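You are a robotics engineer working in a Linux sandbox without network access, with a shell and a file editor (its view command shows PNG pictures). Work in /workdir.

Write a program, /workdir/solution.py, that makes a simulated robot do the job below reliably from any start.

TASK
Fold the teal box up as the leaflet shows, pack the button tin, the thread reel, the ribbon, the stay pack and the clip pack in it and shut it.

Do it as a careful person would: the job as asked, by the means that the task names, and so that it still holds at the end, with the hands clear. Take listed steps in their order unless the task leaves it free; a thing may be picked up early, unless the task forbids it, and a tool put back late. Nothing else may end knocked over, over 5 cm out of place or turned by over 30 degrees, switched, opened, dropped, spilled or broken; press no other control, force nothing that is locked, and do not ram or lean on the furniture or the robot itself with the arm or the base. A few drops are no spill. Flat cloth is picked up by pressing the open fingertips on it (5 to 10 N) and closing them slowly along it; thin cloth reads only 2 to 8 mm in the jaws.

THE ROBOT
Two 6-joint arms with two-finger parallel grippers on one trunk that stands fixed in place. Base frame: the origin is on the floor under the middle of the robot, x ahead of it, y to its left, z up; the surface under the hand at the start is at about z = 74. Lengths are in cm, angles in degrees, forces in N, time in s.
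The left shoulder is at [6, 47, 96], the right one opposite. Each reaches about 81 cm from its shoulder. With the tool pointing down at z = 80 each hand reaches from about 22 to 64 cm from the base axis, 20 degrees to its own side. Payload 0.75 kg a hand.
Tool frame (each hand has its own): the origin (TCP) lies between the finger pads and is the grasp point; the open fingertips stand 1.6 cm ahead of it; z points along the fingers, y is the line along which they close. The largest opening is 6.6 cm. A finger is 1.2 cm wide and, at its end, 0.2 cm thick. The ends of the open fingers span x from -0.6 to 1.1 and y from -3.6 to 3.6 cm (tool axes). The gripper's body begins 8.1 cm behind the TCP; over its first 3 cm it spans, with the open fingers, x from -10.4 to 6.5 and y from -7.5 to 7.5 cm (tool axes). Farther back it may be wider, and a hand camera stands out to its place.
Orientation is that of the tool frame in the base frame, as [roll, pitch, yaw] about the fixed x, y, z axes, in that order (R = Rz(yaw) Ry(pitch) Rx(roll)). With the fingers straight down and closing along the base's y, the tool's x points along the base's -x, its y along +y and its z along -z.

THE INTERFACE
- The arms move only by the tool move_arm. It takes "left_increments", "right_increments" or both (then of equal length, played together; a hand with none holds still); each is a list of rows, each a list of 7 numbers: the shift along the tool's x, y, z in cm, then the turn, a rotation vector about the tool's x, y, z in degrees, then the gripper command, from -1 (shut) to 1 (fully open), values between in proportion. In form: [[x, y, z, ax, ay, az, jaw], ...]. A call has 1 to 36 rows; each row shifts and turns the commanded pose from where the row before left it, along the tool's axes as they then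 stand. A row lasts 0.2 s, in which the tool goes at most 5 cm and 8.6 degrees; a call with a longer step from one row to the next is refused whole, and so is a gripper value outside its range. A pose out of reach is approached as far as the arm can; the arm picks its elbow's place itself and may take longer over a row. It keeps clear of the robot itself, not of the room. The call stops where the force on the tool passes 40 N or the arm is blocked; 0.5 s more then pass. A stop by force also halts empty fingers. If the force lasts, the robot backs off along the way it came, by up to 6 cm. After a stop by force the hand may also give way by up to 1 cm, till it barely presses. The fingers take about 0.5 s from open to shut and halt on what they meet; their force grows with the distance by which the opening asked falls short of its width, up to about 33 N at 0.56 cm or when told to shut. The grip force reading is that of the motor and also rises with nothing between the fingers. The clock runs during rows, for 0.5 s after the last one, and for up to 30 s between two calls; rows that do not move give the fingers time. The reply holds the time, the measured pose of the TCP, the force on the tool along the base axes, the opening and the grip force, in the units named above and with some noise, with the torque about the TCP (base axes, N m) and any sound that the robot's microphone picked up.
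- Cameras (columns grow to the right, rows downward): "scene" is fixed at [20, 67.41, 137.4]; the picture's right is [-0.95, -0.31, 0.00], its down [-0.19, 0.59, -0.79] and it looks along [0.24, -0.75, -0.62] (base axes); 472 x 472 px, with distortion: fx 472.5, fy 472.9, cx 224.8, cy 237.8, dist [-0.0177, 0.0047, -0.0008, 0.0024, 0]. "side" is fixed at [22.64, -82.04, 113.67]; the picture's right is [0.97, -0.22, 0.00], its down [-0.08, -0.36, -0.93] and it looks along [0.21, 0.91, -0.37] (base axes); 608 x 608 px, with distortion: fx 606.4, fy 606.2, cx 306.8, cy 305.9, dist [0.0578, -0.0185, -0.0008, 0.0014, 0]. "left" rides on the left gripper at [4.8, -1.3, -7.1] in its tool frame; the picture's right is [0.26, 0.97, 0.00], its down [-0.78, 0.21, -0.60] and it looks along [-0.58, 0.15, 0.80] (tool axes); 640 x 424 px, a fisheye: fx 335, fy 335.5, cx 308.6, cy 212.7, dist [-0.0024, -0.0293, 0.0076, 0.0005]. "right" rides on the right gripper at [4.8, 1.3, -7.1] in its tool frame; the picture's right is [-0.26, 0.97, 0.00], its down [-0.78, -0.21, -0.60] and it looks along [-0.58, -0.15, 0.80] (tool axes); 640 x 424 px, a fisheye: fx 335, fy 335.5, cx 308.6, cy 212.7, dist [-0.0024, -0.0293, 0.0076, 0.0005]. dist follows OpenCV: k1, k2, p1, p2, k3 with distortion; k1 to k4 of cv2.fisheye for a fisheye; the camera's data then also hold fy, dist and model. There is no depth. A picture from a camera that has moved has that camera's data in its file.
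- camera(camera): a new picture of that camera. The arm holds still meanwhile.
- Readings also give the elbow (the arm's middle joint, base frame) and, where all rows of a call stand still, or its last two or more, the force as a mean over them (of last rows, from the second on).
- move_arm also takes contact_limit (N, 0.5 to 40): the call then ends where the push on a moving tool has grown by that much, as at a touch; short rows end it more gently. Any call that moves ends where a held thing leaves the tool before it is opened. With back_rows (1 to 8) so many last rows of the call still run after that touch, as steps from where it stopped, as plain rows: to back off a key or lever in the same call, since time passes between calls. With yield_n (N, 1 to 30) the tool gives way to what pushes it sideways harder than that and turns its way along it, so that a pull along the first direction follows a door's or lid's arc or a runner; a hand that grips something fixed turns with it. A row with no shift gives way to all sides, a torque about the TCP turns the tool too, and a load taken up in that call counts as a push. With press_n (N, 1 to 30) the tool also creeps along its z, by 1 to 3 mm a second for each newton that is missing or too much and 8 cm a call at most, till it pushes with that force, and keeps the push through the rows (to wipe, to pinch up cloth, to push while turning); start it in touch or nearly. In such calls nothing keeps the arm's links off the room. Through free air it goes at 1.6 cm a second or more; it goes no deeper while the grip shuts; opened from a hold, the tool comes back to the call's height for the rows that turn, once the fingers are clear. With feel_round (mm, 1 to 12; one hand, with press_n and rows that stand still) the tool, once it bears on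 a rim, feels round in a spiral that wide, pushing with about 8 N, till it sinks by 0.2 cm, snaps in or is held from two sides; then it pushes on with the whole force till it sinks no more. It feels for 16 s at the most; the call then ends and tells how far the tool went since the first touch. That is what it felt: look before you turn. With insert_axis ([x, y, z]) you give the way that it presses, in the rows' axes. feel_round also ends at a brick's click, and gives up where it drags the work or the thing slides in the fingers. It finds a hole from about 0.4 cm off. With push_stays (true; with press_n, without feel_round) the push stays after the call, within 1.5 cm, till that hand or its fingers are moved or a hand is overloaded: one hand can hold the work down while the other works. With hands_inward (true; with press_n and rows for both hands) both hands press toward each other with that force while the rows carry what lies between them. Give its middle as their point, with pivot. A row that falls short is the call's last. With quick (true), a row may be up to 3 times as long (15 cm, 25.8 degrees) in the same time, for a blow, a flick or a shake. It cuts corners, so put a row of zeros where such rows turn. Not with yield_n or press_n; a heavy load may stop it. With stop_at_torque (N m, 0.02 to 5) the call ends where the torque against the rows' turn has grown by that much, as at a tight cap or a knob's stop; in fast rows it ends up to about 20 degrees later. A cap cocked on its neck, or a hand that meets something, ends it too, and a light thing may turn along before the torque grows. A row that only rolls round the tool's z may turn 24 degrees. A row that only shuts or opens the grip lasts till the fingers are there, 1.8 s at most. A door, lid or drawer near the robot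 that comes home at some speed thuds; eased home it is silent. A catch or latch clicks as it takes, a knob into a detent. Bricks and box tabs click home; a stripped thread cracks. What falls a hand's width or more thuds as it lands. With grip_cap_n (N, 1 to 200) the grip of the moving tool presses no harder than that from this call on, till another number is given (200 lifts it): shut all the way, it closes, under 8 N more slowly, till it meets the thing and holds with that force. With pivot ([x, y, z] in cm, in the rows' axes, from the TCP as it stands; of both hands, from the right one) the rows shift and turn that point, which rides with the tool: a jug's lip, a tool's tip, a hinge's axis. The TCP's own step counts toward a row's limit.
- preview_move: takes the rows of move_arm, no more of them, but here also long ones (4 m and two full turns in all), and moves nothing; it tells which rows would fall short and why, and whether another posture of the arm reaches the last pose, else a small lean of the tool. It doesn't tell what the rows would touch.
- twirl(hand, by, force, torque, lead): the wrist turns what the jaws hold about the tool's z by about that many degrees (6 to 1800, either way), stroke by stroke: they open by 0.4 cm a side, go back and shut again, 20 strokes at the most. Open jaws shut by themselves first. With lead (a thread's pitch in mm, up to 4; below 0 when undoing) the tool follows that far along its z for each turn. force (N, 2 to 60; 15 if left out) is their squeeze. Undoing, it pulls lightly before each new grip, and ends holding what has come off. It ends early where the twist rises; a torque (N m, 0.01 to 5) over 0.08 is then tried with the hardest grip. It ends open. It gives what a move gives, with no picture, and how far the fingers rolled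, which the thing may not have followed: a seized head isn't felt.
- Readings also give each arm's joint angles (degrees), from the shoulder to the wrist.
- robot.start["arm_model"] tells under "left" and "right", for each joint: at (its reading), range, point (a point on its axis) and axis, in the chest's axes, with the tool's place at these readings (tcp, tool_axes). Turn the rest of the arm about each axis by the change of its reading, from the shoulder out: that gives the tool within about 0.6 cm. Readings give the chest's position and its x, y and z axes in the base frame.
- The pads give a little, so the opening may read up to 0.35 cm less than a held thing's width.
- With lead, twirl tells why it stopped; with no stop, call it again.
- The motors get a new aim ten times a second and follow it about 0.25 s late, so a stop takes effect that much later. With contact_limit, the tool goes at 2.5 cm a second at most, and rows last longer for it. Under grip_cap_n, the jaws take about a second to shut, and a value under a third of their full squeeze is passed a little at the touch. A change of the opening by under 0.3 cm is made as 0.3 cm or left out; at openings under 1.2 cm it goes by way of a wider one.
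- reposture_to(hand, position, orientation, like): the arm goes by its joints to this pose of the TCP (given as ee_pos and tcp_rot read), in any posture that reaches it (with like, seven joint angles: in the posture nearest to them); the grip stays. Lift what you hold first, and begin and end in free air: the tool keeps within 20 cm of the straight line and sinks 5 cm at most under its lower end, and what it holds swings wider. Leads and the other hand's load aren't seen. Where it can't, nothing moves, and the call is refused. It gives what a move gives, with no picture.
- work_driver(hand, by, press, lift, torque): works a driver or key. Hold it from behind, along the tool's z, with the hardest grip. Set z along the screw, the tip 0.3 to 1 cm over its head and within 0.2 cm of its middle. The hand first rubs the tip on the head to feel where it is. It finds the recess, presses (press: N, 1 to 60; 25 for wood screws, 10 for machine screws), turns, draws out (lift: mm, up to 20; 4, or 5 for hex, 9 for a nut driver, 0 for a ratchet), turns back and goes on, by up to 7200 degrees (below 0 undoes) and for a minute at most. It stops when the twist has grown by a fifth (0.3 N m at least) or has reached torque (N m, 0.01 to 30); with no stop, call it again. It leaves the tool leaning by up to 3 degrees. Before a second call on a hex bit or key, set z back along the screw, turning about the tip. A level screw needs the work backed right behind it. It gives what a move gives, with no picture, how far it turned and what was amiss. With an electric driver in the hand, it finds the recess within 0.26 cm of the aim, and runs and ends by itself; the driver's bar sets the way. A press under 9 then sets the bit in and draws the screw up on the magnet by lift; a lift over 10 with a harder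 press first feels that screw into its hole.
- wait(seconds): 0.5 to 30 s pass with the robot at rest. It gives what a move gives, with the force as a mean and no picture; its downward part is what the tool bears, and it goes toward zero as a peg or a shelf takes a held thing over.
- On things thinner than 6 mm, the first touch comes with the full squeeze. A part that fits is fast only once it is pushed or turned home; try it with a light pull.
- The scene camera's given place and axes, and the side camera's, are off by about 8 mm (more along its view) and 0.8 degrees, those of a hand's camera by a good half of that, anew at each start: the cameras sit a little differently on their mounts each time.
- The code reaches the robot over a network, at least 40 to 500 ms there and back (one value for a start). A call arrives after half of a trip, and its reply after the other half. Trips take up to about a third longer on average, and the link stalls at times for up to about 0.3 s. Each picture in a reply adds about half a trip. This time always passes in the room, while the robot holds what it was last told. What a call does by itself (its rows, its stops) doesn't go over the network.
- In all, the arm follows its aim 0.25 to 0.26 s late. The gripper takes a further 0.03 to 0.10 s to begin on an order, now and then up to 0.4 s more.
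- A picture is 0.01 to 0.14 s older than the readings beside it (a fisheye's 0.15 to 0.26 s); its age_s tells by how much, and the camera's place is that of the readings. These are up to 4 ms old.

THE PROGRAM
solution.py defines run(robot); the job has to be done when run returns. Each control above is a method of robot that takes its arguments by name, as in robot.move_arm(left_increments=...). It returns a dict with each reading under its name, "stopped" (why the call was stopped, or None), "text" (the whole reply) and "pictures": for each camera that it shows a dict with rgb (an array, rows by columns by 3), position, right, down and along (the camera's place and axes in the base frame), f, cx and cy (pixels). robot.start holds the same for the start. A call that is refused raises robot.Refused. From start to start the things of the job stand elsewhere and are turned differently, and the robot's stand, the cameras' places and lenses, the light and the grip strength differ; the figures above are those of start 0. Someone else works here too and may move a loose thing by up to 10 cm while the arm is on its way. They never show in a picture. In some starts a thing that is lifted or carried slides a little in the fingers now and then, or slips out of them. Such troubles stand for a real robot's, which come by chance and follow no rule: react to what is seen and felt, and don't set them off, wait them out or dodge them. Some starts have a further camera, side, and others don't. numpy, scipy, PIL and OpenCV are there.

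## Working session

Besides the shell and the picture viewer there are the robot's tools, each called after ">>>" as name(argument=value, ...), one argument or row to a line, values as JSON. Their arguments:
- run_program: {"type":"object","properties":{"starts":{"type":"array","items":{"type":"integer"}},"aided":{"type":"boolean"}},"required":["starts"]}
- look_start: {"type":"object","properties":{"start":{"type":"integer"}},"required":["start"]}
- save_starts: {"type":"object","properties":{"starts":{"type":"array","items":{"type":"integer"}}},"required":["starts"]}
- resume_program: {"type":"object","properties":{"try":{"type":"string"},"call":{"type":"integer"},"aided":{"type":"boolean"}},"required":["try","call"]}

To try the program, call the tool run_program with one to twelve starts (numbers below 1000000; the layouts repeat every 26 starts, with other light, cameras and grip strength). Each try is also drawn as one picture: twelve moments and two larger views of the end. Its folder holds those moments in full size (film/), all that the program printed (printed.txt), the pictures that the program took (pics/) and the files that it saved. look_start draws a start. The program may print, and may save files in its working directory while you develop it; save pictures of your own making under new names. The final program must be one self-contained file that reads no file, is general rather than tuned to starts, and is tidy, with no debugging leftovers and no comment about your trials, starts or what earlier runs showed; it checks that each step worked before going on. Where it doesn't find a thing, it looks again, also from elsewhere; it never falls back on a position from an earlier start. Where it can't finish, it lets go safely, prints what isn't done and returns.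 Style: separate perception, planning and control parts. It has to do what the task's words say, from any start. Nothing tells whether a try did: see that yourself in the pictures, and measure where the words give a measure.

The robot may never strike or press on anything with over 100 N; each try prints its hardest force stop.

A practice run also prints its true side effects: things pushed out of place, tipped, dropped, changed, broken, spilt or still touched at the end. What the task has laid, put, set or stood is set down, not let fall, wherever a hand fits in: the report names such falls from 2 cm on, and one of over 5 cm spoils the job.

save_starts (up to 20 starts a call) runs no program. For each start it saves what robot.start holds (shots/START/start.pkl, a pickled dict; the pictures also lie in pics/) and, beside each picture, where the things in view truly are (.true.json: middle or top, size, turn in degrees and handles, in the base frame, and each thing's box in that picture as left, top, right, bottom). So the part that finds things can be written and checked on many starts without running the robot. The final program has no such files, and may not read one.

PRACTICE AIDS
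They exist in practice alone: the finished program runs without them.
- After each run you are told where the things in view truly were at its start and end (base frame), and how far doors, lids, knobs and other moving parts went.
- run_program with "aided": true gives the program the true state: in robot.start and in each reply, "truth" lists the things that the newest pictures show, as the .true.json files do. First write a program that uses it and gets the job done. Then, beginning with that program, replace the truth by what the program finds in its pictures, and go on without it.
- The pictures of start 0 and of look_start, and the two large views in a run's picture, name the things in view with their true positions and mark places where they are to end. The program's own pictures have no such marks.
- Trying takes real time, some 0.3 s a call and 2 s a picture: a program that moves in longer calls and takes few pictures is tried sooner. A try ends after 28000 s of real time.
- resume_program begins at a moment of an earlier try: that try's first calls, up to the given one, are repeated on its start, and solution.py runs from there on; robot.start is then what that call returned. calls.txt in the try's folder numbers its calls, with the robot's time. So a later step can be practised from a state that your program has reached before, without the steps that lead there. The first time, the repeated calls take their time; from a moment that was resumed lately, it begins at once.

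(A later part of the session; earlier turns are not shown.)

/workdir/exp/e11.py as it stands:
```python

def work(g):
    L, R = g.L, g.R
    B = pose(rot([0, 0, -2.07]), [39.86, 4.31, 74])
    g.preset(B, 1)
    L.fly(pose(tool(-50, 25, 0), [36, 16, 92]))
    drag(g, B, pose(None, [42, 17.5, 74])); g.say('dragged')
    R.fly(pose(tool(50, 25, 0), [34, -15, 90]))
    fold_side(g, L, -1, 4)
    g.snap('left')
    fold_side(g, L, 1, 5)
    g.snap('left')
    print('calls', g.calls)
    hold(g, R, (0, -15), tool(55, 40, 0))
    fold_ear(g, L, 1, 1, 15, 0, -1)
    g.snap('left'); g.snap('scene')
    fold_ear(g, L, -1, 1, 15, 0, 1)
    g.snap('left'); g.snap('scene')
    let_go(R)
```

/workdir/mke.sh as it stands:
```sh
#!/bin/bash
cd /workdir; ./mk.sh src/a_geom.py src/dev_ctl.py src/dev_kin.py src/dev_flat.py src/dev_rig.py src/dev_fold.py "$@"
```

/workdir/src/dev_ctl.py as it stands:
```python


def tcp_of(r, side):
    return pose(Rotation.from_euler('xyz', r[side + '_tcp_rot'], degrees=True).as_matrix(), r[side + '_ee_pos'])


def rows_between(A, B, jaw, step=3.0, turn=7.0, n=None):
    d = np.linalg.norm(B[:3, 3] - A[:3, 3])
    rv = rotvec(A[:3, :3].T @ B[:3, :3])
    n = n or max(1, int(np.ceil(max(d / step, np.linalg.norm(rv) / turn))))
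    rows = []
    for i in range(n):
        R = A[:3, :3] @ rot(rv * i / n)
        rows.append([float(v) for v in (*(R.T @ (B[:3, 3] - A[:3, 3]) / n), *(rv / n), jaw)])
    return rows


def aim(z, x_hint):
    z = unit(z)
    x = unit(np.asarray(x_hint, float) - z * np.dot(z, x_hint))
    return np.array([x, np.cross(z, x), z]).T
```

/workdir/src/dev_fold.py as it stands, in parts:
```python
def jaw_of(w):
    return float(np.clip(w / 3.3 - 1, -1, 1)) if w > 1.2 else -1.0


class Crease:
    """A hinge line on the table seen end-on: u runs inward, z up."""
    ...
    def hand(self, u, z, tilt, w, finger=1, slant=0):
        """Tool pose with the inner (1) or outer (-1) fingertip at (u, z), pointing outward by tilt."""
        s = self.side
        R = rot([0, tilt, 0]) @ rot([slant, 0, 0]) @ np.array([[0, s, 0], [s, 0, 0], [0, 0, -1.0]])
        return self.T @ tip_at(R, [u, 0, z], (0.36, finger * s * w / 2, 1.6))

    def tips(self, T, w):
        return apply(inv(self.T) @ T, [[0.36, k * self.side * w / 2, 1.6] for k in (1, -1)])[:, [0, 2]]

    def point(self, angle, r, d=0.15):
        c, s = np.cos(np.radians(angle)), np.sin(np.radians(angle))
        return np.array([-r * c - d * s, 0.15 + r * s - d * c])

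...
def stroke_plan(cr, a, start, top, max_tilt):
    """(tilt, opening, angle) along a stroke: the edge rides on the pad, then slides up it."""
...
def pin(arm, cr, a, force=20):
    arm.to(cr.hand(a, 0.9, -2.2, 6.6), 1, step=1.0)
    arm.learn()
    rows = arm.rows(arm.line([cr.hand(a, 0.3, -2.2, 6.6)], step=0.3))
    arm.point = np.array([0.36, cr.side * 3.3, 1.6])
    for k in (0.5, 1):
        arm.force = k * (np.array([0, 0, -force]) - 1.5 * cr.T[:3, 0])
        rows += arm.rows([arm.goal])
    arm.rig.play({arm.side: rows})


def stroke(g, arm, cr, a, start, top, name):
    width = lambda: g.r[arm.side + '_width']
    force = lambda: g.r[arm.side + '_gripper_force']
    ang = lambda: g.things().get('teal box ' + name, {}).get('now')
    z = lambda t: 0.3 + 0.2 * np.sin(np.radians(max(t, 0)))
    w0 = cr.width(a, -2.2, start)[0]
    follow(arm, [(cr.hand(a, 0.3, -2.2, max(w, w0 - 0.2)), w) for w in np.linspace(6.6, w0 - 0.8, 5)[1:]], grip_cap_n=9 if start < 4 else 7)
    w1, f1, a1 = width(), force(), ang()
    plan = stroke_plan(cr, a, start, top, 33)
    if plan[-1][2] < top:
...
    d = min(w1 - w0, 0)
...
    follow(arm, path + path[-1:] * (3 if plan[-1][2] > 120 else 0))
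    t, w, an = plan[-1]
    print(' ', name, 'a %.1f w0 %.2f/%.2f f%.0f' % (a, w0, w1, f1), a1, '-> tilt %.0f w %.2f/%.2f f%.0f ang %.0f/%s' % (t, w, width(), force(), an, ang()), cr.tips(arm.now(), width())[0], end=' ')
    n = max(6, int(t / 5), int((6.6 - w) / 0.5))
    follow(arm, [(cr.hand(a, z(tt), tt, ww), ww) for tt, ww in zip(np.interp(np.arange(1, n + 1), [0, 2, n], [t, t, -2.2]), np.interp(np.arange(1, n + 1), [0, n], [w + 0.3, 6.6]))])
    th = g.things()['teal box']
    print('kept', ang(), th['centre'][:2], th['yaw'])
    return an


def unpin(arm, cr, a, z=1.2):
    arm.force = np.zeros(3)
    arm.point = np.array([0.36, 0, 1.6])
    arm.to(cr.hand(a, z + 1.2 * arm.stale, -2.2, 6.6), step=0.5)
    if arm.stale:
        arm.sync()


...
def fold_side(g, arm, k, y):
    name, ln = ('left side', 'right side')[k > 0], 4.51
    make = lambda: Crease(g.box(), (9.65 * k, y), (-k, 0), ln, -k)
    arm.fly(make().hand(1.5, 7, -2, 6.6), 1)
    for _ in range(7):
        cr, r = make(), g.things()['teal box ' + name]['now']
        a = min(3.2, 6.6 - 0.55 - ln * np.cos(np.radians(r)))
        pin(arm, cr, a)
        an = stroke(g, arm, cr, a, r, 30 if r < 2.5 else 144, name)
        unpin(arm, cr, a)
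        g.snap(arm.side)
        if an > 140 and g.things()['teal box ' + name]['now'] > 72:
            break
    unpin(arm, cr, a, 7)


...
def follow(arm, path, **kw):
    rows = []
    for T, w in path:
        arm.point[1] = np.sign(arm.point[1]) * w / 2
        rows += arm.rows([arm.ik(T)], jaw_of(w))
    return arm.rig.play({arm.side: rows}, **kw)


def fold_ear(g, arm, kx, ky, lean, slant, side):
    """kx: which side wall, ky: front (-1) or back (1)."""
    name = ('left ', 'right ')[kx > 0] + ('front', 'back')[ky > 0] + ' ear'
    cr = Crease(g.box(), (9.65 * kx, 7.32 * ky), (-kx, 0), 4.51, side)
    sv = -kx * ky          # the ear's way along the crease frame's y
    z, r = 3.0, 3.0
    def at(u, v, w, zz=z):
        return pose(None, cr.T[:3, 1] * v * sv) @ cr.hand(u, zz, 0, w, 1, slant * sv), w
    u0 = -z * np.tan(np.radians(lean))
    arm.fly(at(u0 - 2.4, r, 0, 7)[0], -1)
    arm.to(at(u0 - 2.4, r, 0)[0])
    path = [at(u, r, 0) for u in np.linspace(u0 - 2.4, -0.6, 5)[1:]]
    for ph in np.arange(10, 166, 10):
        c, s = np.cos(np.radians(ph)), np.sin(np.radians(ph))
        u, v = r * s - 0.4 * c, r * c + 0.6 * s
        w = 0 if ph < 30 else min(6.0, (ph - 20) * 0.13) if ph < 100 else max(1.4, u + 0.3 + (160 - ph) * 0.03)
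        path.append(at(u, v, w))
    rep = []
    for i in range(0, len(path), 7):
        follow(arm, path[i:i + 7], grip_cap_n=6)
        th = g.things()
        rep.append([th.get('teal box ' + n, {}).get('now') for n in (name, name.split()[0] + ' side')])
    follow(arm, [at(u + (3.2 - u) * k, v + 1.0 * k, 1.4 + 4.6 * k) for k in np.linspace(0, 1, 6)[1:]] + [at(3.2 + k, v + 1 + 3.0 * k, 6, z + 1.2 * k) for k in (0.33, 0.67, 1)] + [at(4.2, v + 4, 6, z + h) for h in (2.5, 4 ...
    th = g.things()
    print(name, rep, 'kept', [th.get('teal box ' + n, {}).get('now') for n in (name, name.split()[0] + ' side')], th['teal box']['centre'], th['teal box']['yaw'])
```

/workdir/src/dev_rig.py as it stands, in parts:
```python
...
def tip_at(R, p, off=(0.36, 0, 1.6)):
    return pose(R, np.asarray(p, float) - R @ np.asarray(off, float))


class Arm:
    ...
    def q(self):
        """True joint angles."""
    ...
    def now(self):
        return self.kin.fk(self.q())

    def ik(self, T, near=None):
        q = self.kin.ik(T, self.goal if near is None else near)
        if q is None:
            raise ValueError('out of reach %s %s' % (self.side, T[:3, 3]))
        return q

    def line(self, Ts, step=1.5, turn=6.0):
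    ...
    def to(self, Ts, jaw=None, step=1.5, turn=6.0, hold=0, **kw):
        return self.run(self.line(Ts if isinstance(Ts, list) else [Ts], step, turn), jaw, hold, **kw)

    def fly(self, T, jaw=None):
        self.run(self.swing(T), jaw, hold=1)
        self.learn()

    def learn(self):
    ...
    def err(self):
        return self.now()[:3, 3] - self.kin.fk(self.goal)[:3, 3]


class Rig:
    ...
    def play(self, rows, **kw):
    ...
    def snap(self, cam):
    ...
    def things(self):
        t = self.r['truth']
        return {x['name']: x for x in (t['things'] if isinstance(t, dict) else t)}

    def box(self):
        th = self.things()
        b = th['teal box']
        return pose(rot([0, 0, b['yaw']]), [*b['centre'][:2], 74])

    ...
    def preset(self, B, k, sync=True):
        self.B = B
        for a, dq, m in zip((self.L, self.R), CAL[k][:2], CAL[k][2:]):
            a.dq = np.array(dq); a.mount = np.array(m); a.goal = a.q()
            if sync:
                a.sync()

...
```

View /workdir/runs/024_start1/film.png

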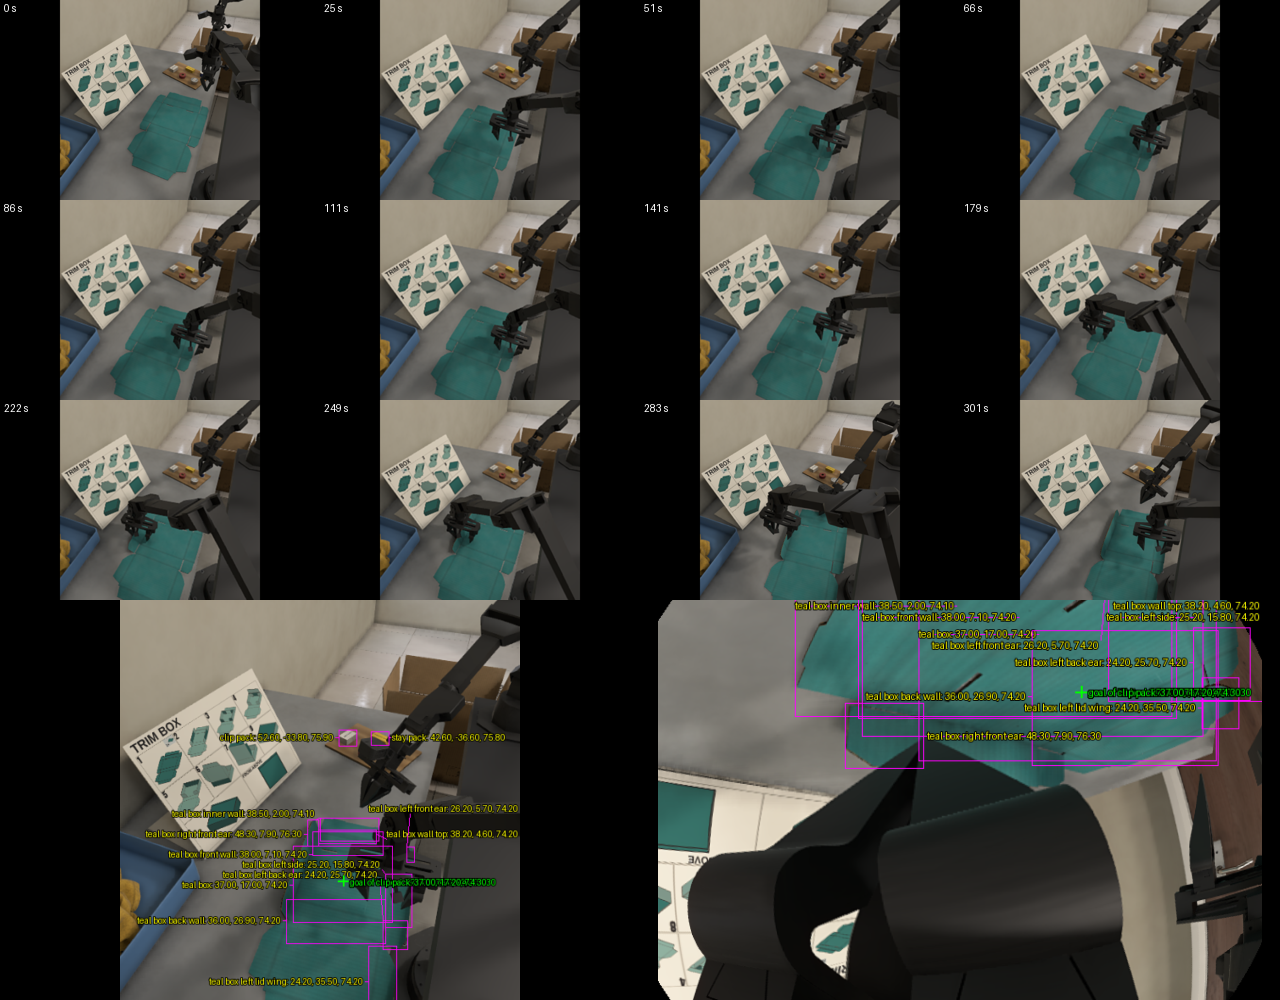

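```bash
cd /workdir; head -14 runs/024_start1/calls.txt; cat > exp/e12.py <<'E'

def work(g):
    L, R = g.L, g.R
    B = g.box()
    g.preset(B, 1)
    name = 'left side'
    ang = lambda: g.things()['teal box ' + name]['now']
    z = lambda t: 0.3 + 0.2 * np.sin(np.radians(max(t, 0)))
    for cap, P, t0, tight, n in [(9, 20, -2.2, 1, 3), (12, 20, -2.2, 1, 3), (16, 24, -2.2, 1, 3), (6, 20, -2.2, 1, 3), (9, 20, -2.2, 0, 3), (12, 20, -2.2, 0, 3), (9, 20, -1.2, 1, 3), (9, 20, -3.2, 1, 3),
                                 (9, 20, -2.2, 1, 9), (12, 20, -2.2, 1, 9), (9, 12, -2.2, 1, 3), (200, 20, -2.2, 0.25, 3)]:
        cr = Crease(g.box(), (-9.65, 4), (1, 0), 4.51, 1)
        a = 1.5
        L.to(cr.hand(a, 0.9, t0, 6.6), 1, step=1.0); L.learn()
        rows = L.rows(L.line([cr.hand(a, 0.3, t0, 6.6)], step=0.3))
        L.point = np.array([0.36, cr.side * 3.3, 1.6])
        for k in (0.5, 1):
            L.force = k * np.array([0, 0, -P])
            rows += L.rows([L.goal])
        g.play({'left': rows})
        w0 = 6.03
        wj = w0 - (tight if tight else 0.8)
        follow(L, [(cr.hand(a, 0.3, t0, max(w, w0 - 0.1)), w) for w in np.linspace(6.6, wj, 4)[1:]], grip_cap_n=cap)
        w = g.r['left_width']
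        out = ['%.1f' % ang(), w, g.r['left_gripper_force'], cr.tips(L.now(), w).ravel()]
        follow(L, [(cr.hand(a, z(t), t, w0 - 0.1), wj) for t in np.linspace(t0, 5.5, n + 1)[1:]])
        w = g.r['left_width']
        out += ['->', ang(), w, g.r['left_gripper_force'], cr.tips(L.now(), w).ravel()]
        follow(L, [(cr.hand(a, z(t), t, w0 - 0.1), wj) for t in np.linspace(5.5, -2.5, 3)[1:]])
        follow(L, [(cr.hand(a, 0.3, -2.2, w), w) for w in (6.3, 6.6)])
        unpin(L, cr, a)
        print((cap, P, t0, tight, n), *out, 'rest', ang(), g.things()['teal box']['centre'][0])
E
./mke.sh exp/e12.py; python3 -c "import solution"
```

```text
1 0.9 s reposture_to
2 1.8 s reposture_to
3 4.8 s move_arm
4 9.8 s move_arm
5 11.9 s move_arm
6 13.3 s move_arm
7 18.1 s move_arm
8 20.0 s move_arm
9 22.8 s move_arm
10 25.3 s move_arm
11 27.5 s move_arm
12 29.2 s move_arm
13 35.8 s move_arm
14 38.1 s move_arm
```

>>> resume_program(
  try="024_start1",
  call=10,
  aided=true,
)

```text
start 1: the program ran to its end; ended at 172 s after 86 calls; force stops 0; side effects: none; picture: runs/025_start1/film.png
truly, at the start (base frame, cm): teal box middle [39.9, 4.3, 74.1], turned -2.0 degrees; button tin middle [37.5, -25.6, 75.9], turned -111.0 degrees; teal box inside top [39.9, 4.5, 74.3], turned -2.0 degrees; thread reel middle [34.4, -33.7, 76.3], turned -111.0 degrees; ribbon middle [45.5, -28.7, 75.7], turned -111.0 degrees; stay pack middle [42.6, -36.6, 75.8], turned -21.0 degrees; clip pack middle [52.6, -33.8, 75.9], turned -111.0 degrees; teal box left front ear middle [27.6, -5.4, 74.1], turned to -0.0 degrees (shut 90.0, open 0.0); teal box left side middle [28.0, 4.7, 74.1], turned to 0.0 degrees (shut 90.0, open 0.0); teal box front wall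 middle [39.5, -5.6, 74.1], turned to -0.0 degrees (shut 90.0, open 0.0); teal box wall top middle [39.4, -8.2, 74.1], turned to -0.0 degrees (shut 90.0, open 0.0); teal box inner wall middle [39.3, -10.7, 74.1], turned to 0.0 degrees (shut 90.0, open 0.0); teal box left back ear middle [28.3, 14.6, 74.1], turned to 0.0 degrees (shut 90.0, open 0.0); trim board middle [44.0, -32.6, 74.4], turned -111.0 degrees; teal box back wall middle [40.2, 14.2, 74.1], turned to -0.0 degrees (shut 90.0, open 0.0); teal box right front ear middle [51.4, -6.3, 74.1], turned to -0.0 degrees (shut 90.0, open 0.0)
truly, at the end (base frame, cm): teal box middle [41.0, 17.0, 74.1], turned -2.0 degrees; button tin middle [37.5, -25.6, 75.9], turned -111.0 degrees; teal box inside top [41.0, 17.1, 74.3], turned -2.0 degrees; thread reel middle [34.4, -33.7, 76.3], turned -111.0 degrees; ribbon middle [45.5, -28.7, 75.7], turned -111.0 degrees; stay pack middle [42.6, -36.6, 75.8], turned -21.0 degrees; clip pack middle [52.6, -33.8, 75.9], turned -111.0 degrees; teal box left side middle [29.1, 17.3, 74.2], turned to 0.0 degrees (shut 90.0, open 0.0); teal box left back ear middle [29.4, 27.1, 74.2], turned to 0.5 degrees (shut 90.0, open 0.0); teal box back wall middle [41.3, 26.9, 74.2], turned to 0.0 degrees (shut 90.0, open 0.0); teal box left front ear middle [28.8, 7.1, 74.2], turned to 0.1 degrees (shut 90.0, open 0.0); teal box left lid wing middle [30.6, 36.9, 74.2], turned to 0.0 degrees (shut 90.0, open 0.0); teal box front wall middle [40.7, 7.0, 74.2], turned to 0.1 degrees (shut 90.0, open 0.0); teal box lid middle [41.5, 36.3, 74.2], turned to -0.0 degrees (shut 90.0, open 0.0); teal box wall top middle [40.7, 4.4, 74.2], turned to 0.0 degrees (shut 90.0, open 0.0); teal box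 inner wall middle [40.6, 1.9, 74.2], turned to 0.0 degrees (shut 90.0, open 0.0)
truly, parts that move: teal box left front ear turns from 90 (shut) to 0 (open) degrees: -0 at the start, -0 to 0.1 on the way, 0.1 at the end; teal box left side turns from 90 (shut) to 0 (open) degrees: 0 at the start, -0.1 to 10.5 on the way, 0 at the end; teal box front wall turns from 90 (shut) to 0 (open) degrees: -0 at the start, -0 to 0.1 on the way, 0.1 at the end; teal box wall top turns from 90 (shut) to 0 (open) degrees: -0 at the start, -0 to -0 on the way, 0 at the end; teal box inner wall turns from 90 (shut) to 0 (open) degrees: 0 at the start, 0 to 0 on the way, 0 at the end; teal box left back ear turns from 90 (shut) to 0 (open) degrees: 0 at the start, 0 to 0.5 on the way, 0.5 at the end; teal box back wall turns from 90 (shut) to 0 (open) degrees: -0 at the start, -0 to -0 on the way, 0 at the end; teal box right front ear turns from 90 (shut) to 0 (open) degrees: -0 at the start, -0 to -0 on the way, -0 at the end
(9, 20, -2.2, 1, 3) 0.2 5.84 7.3 [ 1.34  0.29 -4.5   0.09] -> 9.9 5.81 8.1 [ 1.32  0.33 -4.46  0.87] rest 0.1 42.1
(12, 20, -2.2, 1, 3) -0.0 5.74 11.0 [ 1.17  0.29 -4.56  0.1 ] -> 9.6 5.68 10.4 [ 1.16  0.32 -4.5   0.87] rest 0.0 42.1
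(16, 24, -2.2, 1, 3) 0.1 5.74 15.4 [ 1.23  0.29 -4.5   0.08] -> 10.1 5.68 13.9 [ 1.22  0.32 -4.43  0.87] rest 0.1 42.0
(6, 20, -2.2, 1, 3) 0.2 5.74 6.6 [ 1.34  0.29 -4.39  0.1 ] -> 9.2 5.71 5.4 [ 1.35  0.32 -4.34  0.83] rest 0.0 42.1
(9, 20, -2.2, 0, 3) 0.2 5.91 7.2 [ 1.36  0.3  -4.54  0.1 ] -> 9.8 5.87 7.6 [ 1.36  0.3  -4.48  0.84] rest 0.0 42.0
(12, 20, -2.2, 0, 3) 0.1 5.78 10.5 [ 1.26  0.29 -4.52  0.08] -> 10.1 5.74 9.8 [ 1.26  0.31 -4.45  0.87] rest 0.0 42.0
(9, 20, -1.2, 1, 3) 0.0 6.01 7.7 [ 1.53  0.31 -4.48  0.21] -> 0.0 4.98 1.3 [ 1.26  0.33 -3.7   0.78] rest -0.0 40.8
(9, 20, -3.2, 1, 3) 0.1 5.45 7.4 [ 0.96  0.31 -4.48  0.05] -> 10.5 5.38 11.0 [ 0.96  0.32 -4.4   0.85] rest 0.6 41.0
(9, 20, -2.2, 1, 9) 0.7 5.87 8.1 [ 1.28  0.29 -4.59  0.08] -> 10.4 5.84 7.8 [ 1.27  0.31 -4.55  0.84] rest 0.1 40.8
(12, 20, -2.2, 1, 9) 0.1 5.64 10.5 [ 1.12  0.3  -4.52  0.13] -> 9.3 5.61 9.9 [ 1.09  0.33 -4.49  0.87] rest 0.0 40.8
(9, 12, -2.2, 1, 3) 0.3 5.58 7.5 [ 1.16  0.3  -4.42  0.12] -> 9.8 5.45 6.8 [ 1.05  0.33 -4.37  0.87] rest 0.1 41.2
(200, 20, -2.2, 0.25, 3) -0.0 6.04 8.0 [ 1.46  0.29 -4.58  0.06] -> 10.2 6.01 6.5 [ 1.46  0.3  -4.52  0.86] rest 0.0 41.0
```

```bash
cd /workdir; cat > exp/e12.py <<'E'

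def work(g):
    L, R = g.L, g.R
    B = g.box()
    g.preset(B, 1)
    name = 'left side'
    ang = lambda: g.things()['teal box ' + name]['now']
    z = lambda t: 0.3 + 0.2 * np.sin(np.radians(max(t, 0)))
    for cap, out_f, j0, j1, how in [(9, 1.5, 0.8, 1.15, 0), (9, 0, 0.8, 1.15, 0), (9, 1.5, 1, 1, 0), (12, 0, 0.8, 1.15, 0), (9, 0, 0.8, 0.75, 0), (9, 0, 9, 9, 1), (7, 0, 9, 9, 1), (9, 0, 9, 9, 2), (9, 0, 1, 1, 2)]:
        cr = Crease(g.box(), (-9.65, 4), (1, 0), 4.51, 1)
        a, t0, P, n = 1.5, -2.4, 20, 3
        L.to(cr.hand(a, 0.9, t0, 6.6), 1, step=1.0); L.learn()
        rows = L.rows(L.line([cr.hand(a, 0.3, t0, 6.6)], step=0.3))
        L.point = np.array([0.36, cr.side * 3.3, 1.6])
        for k in (0.5, 1):
            L.force = k * np.array([-out_f, 0, -P])
            rows += L.rows([L.goal])
        g.play({'left': rows})
        w0 = 6.03
        t = g.r['t']
        if how == 0:
            follow(L, [(cr.hand(a, 0.3, t0, max(w, w0 - 0.1)), w) for w in np.linspace(6.6, w0 - j0, 4)[1:]], grip_cap_n=cap)
        else:
            follow(L, [(cr.hand(a, 0.3, t0, w), w0 - j0) for w in ((6.5, 6.3, 6.1, 5.9, 5.9, 5.9) if how == 1 else (6.3, 5.9))], grip_cap_n=cap)
        w = g.r['left_width']
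        out = ['dt %.1f' % (g.r['t'] - t), '%.1f' % ang(), w, g.r['left_gripper_force'], cr.tips(L.now(), w).ravel()]
        follow(L, [(cr.hand(a, z(t), t, w0 - 0.1), w0 - j1) for t in np.linspace(t0, 5.5, n + 1)[1:]])
        w = g.r['left_width']
        out += ['->', ang(), w, g.r['left_gripper_force'], cr.tips(L.now(), w).ravel()]
        if ang() > 3:
            follow(L, [(cr.hand(a, z(t), t, w0 - 0.1), w0 - j1) for t in np.linspace(5.5, -2.5, 3)[1:]])
            follow(L, [(cr.hand(a, 0.3, -2.2, w), w) for w in (6.3, 6.6)])
        else:
            follow(L, [(cr.hand(a, 0.3, 5, w), w) for w in (6, 6.6)])
        unpin(L, cr, a)
        print((cap, out_f, j0, j1, how), *out, 'rest', ang(), g.things()['teal box']['centre'][0])
E
./mke.sh exp/e12.py; python3 -c "import solution"
```

```text
(no output)
```

>>> resume_program(
  try="024_start1",
  call=10,
  aided=true,
)

```text
start 1: the program ran to its end; ended at 136 s after 65 calls; force stops 0; side effects: none; picture: runs/026_start1/film.png
truly, at the start (base frame, cm): teal box middle [39.9, 4.3, 74.1], turned -2.0 degrees; button tin middle [37.5, -25.6, 75.9], turned -111.0 degrees; teal box inside top [39.9, 4.5, 74.3], turned -2.0 degrees; thread reel middle [34.4, -33.7, 76.3], turned -111.0 degrees; ribbon middle [45.5, -28.7, 75.7], turned -111.0 degrees; stay pack middle [42.6, -36.6, 75.8], turned -21.0 degrees; clip pack middle [52.6, -33.8, 75.9], turned -111.0 degrees; teal box left front ear middle [27.6, -5.4, 74.1], turned to -0.0 degrees (shut 90.0, open 0.0); teal box left side middle [28.0, 4.7, 74.1], turned to 0.0 degrees (shut 90.0, open 0.0); teal box front wall middle [39.5, -5.6, 74.1], turned to -0.0 degrees (shut 90.0, open 0.0); teal box wall top middle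 [39.4, -8.2, 74.1], turned to -0.0 degrees (shut 90.0, open 0.0); teal box inner wall middle [39.3, -10.7, 74.1], turned to 0.0 degrees (shut 90.0, open 0.0); teal box left back ear middle [28.3, 14.6, 74.1], turned to 0.0 degrees (shut 90.0, open 0.0); trim board middle [44.0, -32.6, 74.4], turned -111.0 degrees; teal box back wall middle [40.2, 14.2, 74.1], turned to -0.0 degrees (shut 90.0, open 0.0); teal box right front ear middle [51.4, -6.3, 74.1], turned to -0.0 degrees (shut 90.0, open 0.0)
truly, at the end (base frame, cm): teal box middle [41.7, 16.5, 74.2], turned -1.0 degrees; button tin middle [37.5, -25.6, 75.9], turned -111.0 degrees; teal box inside top [41.7, 16.7, 74.3], turned -1.0 degrees; thread reel middle [34.4, -33.7, 76.3], turned -111.0 degrees; ribbon middle [45.5, -28.7, 75.7], turned -111.0 degrees; stay pack middle [42.6, -36.6, 75.8], turned -21.0 degrees; clip pack middle [52.6, -33.8, 75.9], turned -111.0 degrees; teal box left side middle [29.8, 16.8, 74.2], turned to 0.6 degrees (shut 90.0, open 0.0); teal box left back ear middle [30.1, 26.6, 74.2], turned to 0.1 degrees (shut 90.0, open 0.0); teal box back wall middle [41.9, 26.4, 74.2], turned to -0.0 degrees (shut 90.0, open 0.0); teal box left front ear middle [29.6, 6.6, 74.2], turned to 0.0 degrees (shut 90.0, open 0.0); teal box left lid wing middle [31.2, 36.3, 74.2], turned to 0.0 degrees (shut 90.0, open 0.0); teal box front wall middle [41.5, 6.6, 74.2], turned to 0.1 degrees (shut 90.0, open 0.0); teal box lid middle [42.1, 35.8, 74.2], turned to -0.0 degrees (shut 90.0, open 0.0); teal box wall top middle [41.5, 4.0, 74.2], turned to 0.0 degrees (shut 90.0, open 0.0); teal box inner wall middle [41.4, 1.4, 74.2], turned to 0.0 degrees (shut 90.0, open 0.0)
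truly, parts that move: teal box left front ear turns from 90 (shut) to 0 (open) degrees: -0 at the start, -0 to -0 on the way, 0 at the end; teal box left side turns from 90 (shut) to 0 (open) degrees: 0 at the start, 0 to 11 on the way, 0.6 at the end; teal box front wall turns from 90 (shut) to 0 (open) degrees: -0 at the start, -0 to 0.1 on the way, 0.1 at the end; teal box wall top turns from 90 (shut) to 0 (open) degrees: -0 at the start, -0 to -0 on the way, 0 at the end; teal box inner wall turns from 90 (shut) to 0 (open) degrees: 0 at the start, 0 to 0 on the way, 0 at the end; teal box left back ear turns from 90 (shut) to 0 (open) degrees: 0 at the start, 0 to 0.1 on the way, 0.1 at the end; teal box back wall turns from 90 (shut) to 0 (open) degrees: -0 at the start, -0 to -0 on the way, -0 at the end; teal box right front ear turns from 90 (shut) to 0 (open) degrees: -0 at the start, -0 to -0 on the way, -0 at the end
(9, 1.5, 0.8, 1.15, 0) dt 6.1 0.0 5.87 7.8 [ 1.24  0.29 -4.63  0.08] -> 10.4 5.84 7.7 [ 1.24  0.33 -4.57  0.9 ] rest 0.0 41.9
(9, 0, 0.8, 1.15, 0) dt 6.2 0.1 5.81 6.8 [ 1.4   0.3  -4.41  0.08] -> 10.4 5.78 7.2 [ 1.38  0.3  -4.37  0.86] rest 0.0 41.9
(9, 1.5, 1, 1, 0) dt 6.1 0.1 5.78 7.8 [ 1.28  0.3  -4.49  0.07] -> 10.4 5.74 7.3 [ 1.28  0.33 -4.43  0.89] rest 0.0 41.7
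(12, 0, 0.8, 1.15, 0) dt 6.2 0.4 5.97 9.7 [ 1.43  0.3  -4.54  0.06] -> 10.8 5.91 10.4 [ 1.4   0.32 -4.48  0.88] rest 0.5 41.5
(9, 0, 0.8, 0.75, 0) dt 2.0 0.3 5.61 7.4 [ 1.32  0.31 -4.28  0.08] -> 10.2 5.58 6.7 [ 1.32  0.32 -4.23  0.84] rest 0.5 41.6
(9, 0, 9, 9, 1) dt 1.9 1.0 5.71 7.2 [ 1.27  0.3  -4.43  0.06] -> 10.7 5.64 7.4 [ 1.25  0.32 -4.37  0.83] rest 0.5 41.8
(7, 0, 9, 9, 1) dt 2.0 0.7 5.91 7.5 [ 1.42  0.31 -4.49  0.06] -> 10.7 5.87 6.4 [ 1.44  0.33 -4.41  0.84] rest 0.4 41.8
(9, 0, 9, 9, 2) dt 1.2 0.7 5.91 7.7 [ 1.4   0.3  -4.51  0.05] -> 10.8 5.84 7.7 [ 1.37  0.31 -4.44  0.84] rest 0.6 41.9
(9, 0, 1, 1, 2) dt 1.2 1.0 5.94 7.9 [ 1.41  0.29 -4.53  0.05] -> 11.0 5.87 7.8 [ 1.37  0.33 -4.48  0.86] rest 0.6 41.7
```

```bash
cd /workdir; cat > exp/e12.py <<'E'

def work(g):
    L, R = g.L, g.R
    B = g.box()
    g.preset(B, 1)
    z = lambda t: 0.3 + 0.2 * np.sin(np.radians(max(t, 0)))
    for name, k, cap, P in (('left side', -1, 9, 20), ('right side', 1, 15, 24)):
        ang = lambda: g.things()['teal box ' + name]['now']
        cr = Crease(g.box(), (9.65 * k, 4), (-k, 0), 4.51, -k)
        a = 1.5
        L.fly(cr.hand(a, 5, -2.2, 6.6))
        pin(L, cr, a, P)
        follow(L, [(cr.hand(a, 0.3, -2.2, w), 0) for w in (6.3, 5.9)], grip_cap_n=cap)
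        plan = stroke_plan(cr, a, 0, 36, 33)
        for t, w, an in plan:
            follow(L, [(cr.hand(a, z(t), t, w - 0.1), w - 1)])
            w = g.r['left_width']
            tp = cr.tips(L.now(), w)
            print('%.1f %.1f' % (t, an), ang(), w, g.r['left_gripper_force'], tp.ravel(), 'seat %.2f' % (tp[1, 1] - cr.point(ang(), 4.51)[1]), g.things()['teal box']['centre'][0])
        follow(L, [(cr.hand(a, z(t), t, w), w) for w in (6, 6.6)])
        unpin(L, cr, a, 5)
        print('kept', ang())
E
./mke.sh exp/e12.py; python3 -c "import solution"
```

```text
(no output)
```

>>> resume_program(
  try="024_start1",
  call=10,
  aided=true,
)

```text
start 1: the program ran to its end; ended at 68 s after 34 calls; force stops 0; side effects: none; picture: runs/027_start1/film.png
truly, at the start (base frame, cm): teal box middle [39.9, 4.3, 74.1], turned -2.0 degrees; button tin middle [37.5, -25.6, 75.9], turned -111.0 degrees; teal box inside top [39.9, 4.5, 74.3], turned -2.0 degrees; thread reel middle [34.4, -33.7, 76.3], turned -111.0 degrees; ribbon middle [45.5, -28.7, 75.7], turned -111.0 degrees; stay pack middle [42.6, -36.6, 75.8], turned -21.0 degrees; clip pack middle [52.6, -33.8, 75.9], turned -111.0 degrees; teal box left front ear middle [27.6, -5.4, 74.1], turned to -0.0 degrees (shut 90.0, open 0.0); teal box left side middle [28.0, 4.7, 74.1], turned to 0.0 degrees (shut 90.0, open 0.0); teal box front wall middle [39.5, -5.6, 74.1], turned to -0.0 degrees (shut 90.0, open 0.0); teal box wall top middle [39.4, -8.2, 74.1], turned to -0.0 degrees (shut 90.0, open 0.0); teal box inner wall middle [39.3, -10.7, 74.1], turned to 0.0 degrees (shut 90.0, open 0.0); teal box left back ear middle [28.3, 14.6, 74.1], turned to 0.0 degrees (shut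 90.0, open 0.0); trim board middle [44.0, -32.6, 74.4], turned -111.0 degrees; teal box back wall middle [40.2, 14.2, 74.1], turned to -0.0 degrees (shut 90.0, open 0.0); teal box right front ear middle [51.4, -6.3, 74.1], turned to -0.0 degrees (shut 90.0, open 0.0)
truly, at the end (base frame, cm): teal box middle [41.7, 16.4, 74.2], turned -1.0 degrees; button tin middle [37.5, -25.6, 75.9], turned -111.0 degrees; teal box inside top [41.7, 16.6, 74.3], turned -1.0 degrees; thread reel middle [34.4, -33.7, 76.3], turned -111.0 degrees; ribbon middle [45.5, -28.7, 75.7], turned -111.0 degrees; stay pack middle [42.6, -36.6, 75.8], turned -21.0 degrees; clip pack middle [52.6, -33.8, 75.9], turned -111.0 degrees; teal box right side middle [53.6, 16.2, 74.3], turned to 4.3 degrees (shut 90.0, open 0.0); teal box right back ear middle [53.7, 26.1, 74.3], turned to 0.0 degrees (shut 90.0, open 0.0); teal box back wall middle [41.8, 26.4, 74.2], turned to 0.0 degrees (shut 90.0, open 0.0); teal box right front ear middle [53.4, 6.1, 74.3], turned to 0.0 degrees (shut 90.0, open 0.0); teal box right lid wing middle [52.9, 35.9, 74.2], turned to 0.0 degrees (shut 90.0, open 0.0); teal box front wall middle [41.5, 6.5, 74.2], turned to 0.2 degrees (shut 90.0, open 0.0); teal box lid middle [42.0, 35.8, 74.2], turned to -0.1 degrees (shut 90.0, open 0.0); teal box wall top middle [41.5, 3.9, 74.2], turned to 0.0 degrees (shut 90.0, open 0.0); teal box inner wall middle [41.4, 1.4, 74.2], turned to 0.0 degrees (shut 90.0, open 0.0)
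truly, parts that move: teal box left front ear turns from 90 (shut) to 0 (open) degrees: -0 at the start, -0 to 0.1 on the way, 0.1 at the end; teal box left side turns from 90 (shut) to 0 (open) degrees: 0 at the start, 0 to 10.5 on the way, 0.1 at the end; teal box front wall turns from 90 (shut) to 0 (open) degrees: -0 at the start, -0 to 0.2 on the way, 0.2 at the end; teal box wall top turns from 90 (shut) to 0 (open) degrees: -0 at the start, -0 to -0 on the way, 0 at the end; teal box inner wall turns from 90 (shut) to 0 (open) degrees: 0 at the start, 0 to 0 on the way, 0 at the end; teal box left back ear turns from 90 (shut) to 0 (open) degrees: 0 at the start, 0 to 0.1 on the way, 0.1 at the end; teal box back wall turns from 90 (shut) to 0 (open) degrees: -0 at the start, -0 to 0.1 on the way, 0 at the end; teal box right front ear turns from 90 (shut) to 0 (open) degrees: -0 at the start, -0 to -0 on the way, 0 at the end
0.6 3.6 3.5 5.78 7.6 [ 1.25  0.31 -4.53  0.35] seat 0.07 42.0
3.3 7.2 7.2 5.74 7.4 [ 1.24  0.31 -4.49  0.63] seat 0.07 42.0
6.0 10.8 10.5 5.71 7.3 [ 1.22  0.33 -4.47  0.9 ] seat 0.08 42.0
8.8 14.4 0.0 4.95 0.4 [ 1.06  0.33 -3.83  1.07] seat 1.07 41.8
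11.5 18.0 0.0 4.92 0.0 [ 1.04  0.33 -3.78  1.29] seat 1.29 41.8
14.2 21.6 0.0 4.88 0.1 [ 1.03  0.34 -3.71  1.48] seat 1.48 41.8
17.0 25.2 0.0 4.88 0.0 [ 1.04  0.33 -3.65  1.71] seat 1.71 41.8
19.7 28.8 0.0 4.85 0.1 [ 1.03  0.35 -3.55  1.93] seat 1.93 41.8
22.5 32.4 0.0 4.85 0.1 [ 1.03  0.35 -3.48  2.13] seat 2.13 41.8
25.3 36.0 0.0 4.82 0.0 [ 1.04  0.37 -3.35  2.37] seat 2.37 41.8
kept 0.1
0.6 3.6 3.8 6.01 13.1 [ 1.41  0.35 -4.6   0.41] seat 0.11 42.1
3.3 7.2 7.6 6.01 15.2 [ 1.43  0.32 -4.57  0.65] seat 0.06 42.1
6.0 10.8 11.2 5.97 15.2 [ 1.41  0.35 -4.53  0.96] seat 0.08 42.1
8.8 14.4 14.4 5.94 14.6 [ 1.43  0.34 -4.45  1.19] seat 0.07 42.1
11.5 18.0 18.3 5.91 13.4 [ 1.41  0.34 -4.39  1.48] seat 0.06 42.1
14.2 21.6 22.2 5.84 13.7 [ 1.41  0.37 -4.26  1.77] seat 0.06 42.1
17.0 25.2 4.3 4.79 0.0 [ 1.3   0.34 -3.31  1.66] seat 1.32 41.9
19.7 28.8 4.3 4.72 0.1 [ 1.28  0.35 -3.19  1.88] seat 1.54 41.9
22.5 32.4 4.3 4.69 0.1 [ 1.28  0.36 -3.08  2.08] seat 1.74 41.9
25.3 36.0 4.3 4.69 0.1 [ 1.31  0.39 -2.96  2.32] seat 1.98 41.9
kept 4.3
```

```bash
cd /workdir
python3 - <<'E'
p='src/dev_fold.py'; s=open(p).read()
i=s.index("def stroke(g"); j=s.index("def unpin")
s=s[:i]+'''def stroke(g, arm, cr, a, start, top, name, cap):
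    width = lambda: g.r[arm.side + '_width']
    force = lambda: g.r[arm.side + '_gripper_force']
    ang = lambda: g.things().get('teal box ' + name, {}).get('now')
    z = lambda t: 0.3 + 0.2 * np.sin(np.radians(max(t, 0)))
    w0 = cr.width(a, -2.4, start)[0]
    follow(arm, [(cr.hand(a, 0.3, -2.4, w), w0 - 1) for w in np.linspace(6.6, w0 - 0.15, 3 + int(6.6 - w0))[1:]], grip_cap_n=cap)
    w1, f1, a1 = width(), force(), ang()
    plan = stroke_plan(cr, a, start, top, 33)
    if plan[-1][2] < top:
        plan = stroke_plan(cr, a, start, top, 43)
    d = np.clip(w1 - w0, -0.6, 0.2)
    path = [(cr.hand(a, z(t), t, w + d * (1 - i / len(plan))), max(1.3, w + d * (1 - i / len(plan)) - 1.0)) for i, (t, w, _) in enumerate(plan)]
    follow(arm, path)
    t, w, an = plan[-1]
    print(' ', name, 'a %.1f w0 %.2f/%.2f f%.0f' % (a, w0, w1, f1), a1, '-> tilt %.0f w %.2f/%.2f f%.0f ang %.0f/%s' % (t, w, width(), force(), an, ang()), cr.tips(arm.now(), width())[0], end=' ')
    n = max(5, int(t / 6), int((6.6 - w) / 0.6))
    follow(arm, [(cr.hand(a, z(tt), tt, ww), ww) for tt, ww in zip(np.interp(np.arange(1, n + 1), [0, 2, n], [t, t, 0]), np.interp(np.arange(1, n + 1), [0, n], [w + 0.3, 6.6]))])
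    th = g.things()['teal box']
    print('kept', ang(), th['centre'][:2], th['yaw'], g.r['t'])
    return an


'''+s[j:]
s=s.replace("-2.2, 6.6","-2.4, 6.6").replace("np.array([0, 0, -force]) - 1.5 * cr.T[:3, 0]","np.array([0, 0, -force])")
s=s.replace("""        pin(arm, cr, a)
        an = stroke(g, arm, cr, a, r, 30 if r < 2.5 else 144, name)""","""        pin(arm, cr, a, 24 if r < 3 else 21)
        an = stroke(g, arm, cr, a, r, 30 if r < 3 else 146, name, 17 if r < 3 else 8)""")
s=s.replace("        g.snap(arm.side)\n        if an > 140 and g.things()['teal box ' + name]['now'] > 72:","        if an > 140 and g.things()['teal box ' + name]['now'] > 70:")
i=s.index("def fold_ear")
s=s[:i]+'''def twist_ear(g, arm, kx, ky, top=130, r=2.9, z=2.2):
    name = ('left ', 'right ')[kx > 0] + ('front', 'back')[ky > 0] + ' ear'
    B = g.box()
    def at(ph, sg, u=0, zz=z):
        e = np.array([-kx * np.sin(np.radians(ph)), ky * np.cos(np.radians(ph)), 0])
        return B @ tip_at(aim([0, 0, -1], sg * e), np.array([(9.65 - u) * kx, 7.32 * ky, zz]) + r * e)
    sg = min((1, -1), key=lambda s: abs(arm.kin.ik(at(top / 2, s))[5]))
    rep = lambda: print('  ', name, [g.things().get('teal box ' + n, {}).get('now') for n in (name, name.split()[0] + ' side')], g.things()['teal box']['centre'], g.things()['teal box']['yaw'],
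                        'w', g.r[arm.side + '_width'], 'err', arm.err(), 'q2 %.0f' % arm.q()[2], g.r['t'])
    arm.fly(at(0, sg, -0.8, 8), jaw_of(4))
    arm.to(at(0, sg, -0.7), step=1.5)
    arm.to(at(0, sg, -0.2), -1, step=0.12, grip_cap_n=200)
    rep()
    for a, b in ((0, 65), (65, top), (top, 0.586 * top - 7.5)):
        arm.to([at(ph, sg, -0.2) for ph in np.linspace(a, b, 10)[1:]], turn=8)
        rep()
    arm.to(at(b, sg, -0.4, z + 0.3), jaw_of(3), step=0.15)
    arm.to(at(b, sg, -0.8, 9), step=2)
    rep()
'''
open(p,'w').write(s)
p='exp/e11.py'; s=open(p).read()
s=s.replace("fold_ear(g, L, 1, 1, 15, 0, -1)","twist_ear(g, L, 1, 1)").replace("fold_ear(g, L, -1, 1, 15, 0, 1)","twist_ear(g, L, -1, 1)")
open(p,'w').write(s)
E
./mke.sh exp/e11.py; python3 -c "import solution"
```

```text
(no output)
```

>>> run_program(
  starts=[1],
  aided=true,
)

```text
start 1: the program ran to its end; ended at 153 s after 76 calls; force stops 0; side effects: none; picture: runs/028_start1/film.png
truly, at the start (base frame, cm): teal box middle [39.9, 4.3, 74.1], turned -2.0 degrees; button tin middle [37.5, -25.6, 75.9], turned -111.0 degrees; teal box inside top [39.9, 4.5, 74.3], turned -2.0 degrees; thread reel middle [34.4, -33.7, 76.3], turned -111.0 degrees; ribbon middle [45.5, -28.7, 75.7], turned -111.0 degrees; stay pack middle [42.6, -36.6, 75.8], turned -21.0 degrees; clip pack middle [52.6, -33.8, 75.9], turned -111.0 degrees; teal box left front ear middle [27.6, -5.4, 74.1], turned to -0.0 degrees (shut 90.0, open 0.0); teal box left side middle [28.0, 4.7, 74.1], turned to 0.0 degrees (shut 90.0, open 0.0); teal box front wall middle [39.5, -5.6, 74.1], turned to -0.0 degrees (shut 90.0, open 0.0); teal box wall top middle [39.4, -8.2, 74.1], turned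 to -0.0 degrees (shut 90.0, open 0.0); teal box inner wall middle [39.3, -10.7, 74.1], turned to 0.0 degrees (shut 90.0, open 0.0); teal box left back ear middle [28.3, 14.6, 74.1], turned to 0.0 degrees (shut 90.0, open 0.0); trim board middle [44.0, -32.6, 74.4], turned -111.0 degrees; teal box back wall middle [40.2, 14.2, 74.1], turned to -0.0 degrees (shut 90.0, open 0.0); teal box right front ear middle [51.4, -6.3, 74.1], turned to -0.0 degrees (shut 90.0, open 0.0)
truly, at the end (base frame, cm): teal box middle [40.7, 16.6, 74.2], turned -2.0 degrees; button tin middle [37.5, -25.6, 75.9], turned -111.0 degrees; teal box inside top [40.7, 16.8, 74.3], turned -2.0 degrees; thread reel middle [34.4, -33.7, 76.3], turned -111.0 degrees; ribbon middle [45.5, -28.7, 75.7], turned -111.0 degrees; stay pack middle [42.6, -36.6, 75.8], turned -21.0 degrees; clip pack middle [52.6, -33.8, 75.9], turned -111.0 degrees; teal box left back ear middle [32.9, 25.2, 77.0], turned to 66.2 degrees (shut 90.0, open 0.0); teal box inner wall middle [40.2, 1.6, 74.1], turned to 0.0 degrees (shut 90.0, open 0.0); teal box wall top middle [40.3, 4.1, 74.2], turned to 0.0 degrees (shut 90.0, open 0.0); teal box front wall middle [40.4, 6.7, 74.2], turned to -0.1 degrees (shut 90.0, open 0.0); teal box back wall middle [41.1, 26.5, 74.1], turned to 0.0 degrees (shut 90.0, open 0.0); teal box left side middle [30.4, 17.0, 76.3], turned to 73.5 degrees (shut 90.0, open 0.0); teal box left front ear middle [30.1, 6.8, 76.3], turned to -0.3 degrees (shut 90.0, open 0.0); teal box right front ear middle [50.8, 6.1, 76.3], turned to -1.2 degrees (shut 90.0, open 0.0); teal box left lid wing middle [30.5, 36.6, 74.2], turned to 0.0 degrees (shut 90.0, open 0.0)
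truly, parts that move: teal box left front ear turns from 90 (shut) to 0 (open) degrees: -0 at the start, -6.2 to 0.1 on the way, -0.3 at the end; teal box left side turns from 90 (shut) to 0 (open) degrees: 0 at the start, 0 to 137.6 on the way, 73.5 at the end; teal box front wall turns from 90 (shut) to 0 (open) degrees: -0 at the start, -2.2 to 0.2 on the way, -0.1 at the end; teal box wall top turns from 90 (shut) to 0 (open) degrees: -0 at the start, -0.1 to 0.5 on the way, 0 at the end; teal box inner wall turns from 90 (shut) to 0 (open) degrees: 0 at the start, 0 to 1.2 on the way, 0 at the end; teal box left back ear turns from 90 (shut) to 0 (open) degrees: 0 at the start, -6.2 to 130.4 on the way, 66.2 at the end; teal box back wall turns from 90 (shut) to 0 (open) degrees: -0 at the start, -0 to 0.5 on the way, 0 at the end; teal box right front ear turns from 90 (shut) to 0 (open) degrees: -0 at the start, -1.3 to 0.2 on the way, -1.2 at the end
drag err [array([0.36, 0.43, 0.08]), array([-0.29,  0.02,  0.15])]
dragged t20  | box [42.0, 16.3, 74.2] -1.0 0 | 
  left side a 1.5 w0 6.06/5.71 f18 0.3 -> tilt 20 w 5.85/4.62 f0 ang 30/8.2 [0.93 0.35] kept 8.2 [42.0, 16.3] -2.0 35.2
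  left side a 1.6 w0 6.00/6.07 f7 8.4 -> tilt 43 w 5.09/5.12 f6 ang 67/68.6 [1.62 0.41] kept 31.8 [42.0, 16.3] -2.0 46.2
  left side a 2.2 w0 5.82/5.78 f6 32.2 -> tilt 43 w 1.18/1.32 f3 ang 146/137.6 [2.08 0.42] kept 73.4 [42.1, 16.2] -2.0 60.5
  right side a 1.5 w0 6.06/5.97 f16 0.9 -> tilt 20 w 5.85/4.88 f0 ang 30/5.9 [1.21 0.39] kept 5.9 [41.5, 16.3] -2.0 77.1
  right side a 1.6 w0 6.01/6.04 f7 6.3 -> tilt 42 w 5.18/5.05 f5 ang 64/64.5 [1.4  0.44] kept 29.4 [41.3, 16.5] -2.0 88.2
  right side a 2.1 w0 5.83/5.87 f8 29.8 -> tilt 43 w 1.12/1.35 f2 ang 146/134.9 [1.93 0.44] kept 72.5 [40.9, 16.7] -2.0 102.8
calls 49
   right back ear [0.9, 89.6] [41.1, 16.7, 74.2] -3.0 w 0.2 err [ 0.13 -0.1   0.08] q2 80 119.7
   right back ear [65.4, 90.5] [41.1, 16.6, 74.2] -3.0 w 0.2 err [ 0.05 -0.16  0.05] q2 86 122.3
   right back ear [130.0, 90.9] [41.1, 16.7, 74.2] -3.0 w 0.2 err [-0.02 -0.24  0.05] q2 81 124.8
   right back ear [69.3, 90.7] [41.1, 16.7, 74.2] -3.0 w 0.2 err [-0.02 -0.19  0.06] q2 86 127.4
   right back ear [66.0, 72.7] [41.1, 16.7, 74.2] -3.0 w 3.0 err [-0.01 -0.16 -0.16] q2 82 130.3
   left back ear [1.9, 89.7] [40.7, 16.7, 74.2] -2.0 w 0.2 err [-0.27 -0.16 -0.01] q2 127 139.2
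   left back ear [66.5, 90.2] [40.8, 16.7, 74.2] -2.0 w 0.2 err [-0.19 -0.23 -0.01] q2 119 141.8
   left back ear [130.4, 90.5] [40.8, 16.7, 74.2] -2.0 w 0.2 err [-0.16 -0.23 -0.02] q2 115 144.3
   left back ear [70.3, 90.4] [40.8, 16.7, 74.2] -2.0 w 0.2 err [-0.14 -0.23 -0.01] q2 119 146.9
   left back ear [66.2, 73.5] [40.8, 16.7, 74.2] -2.0 w 3.0 err [ 0.12 -0.1  -0.02] q2 117 149.8
```

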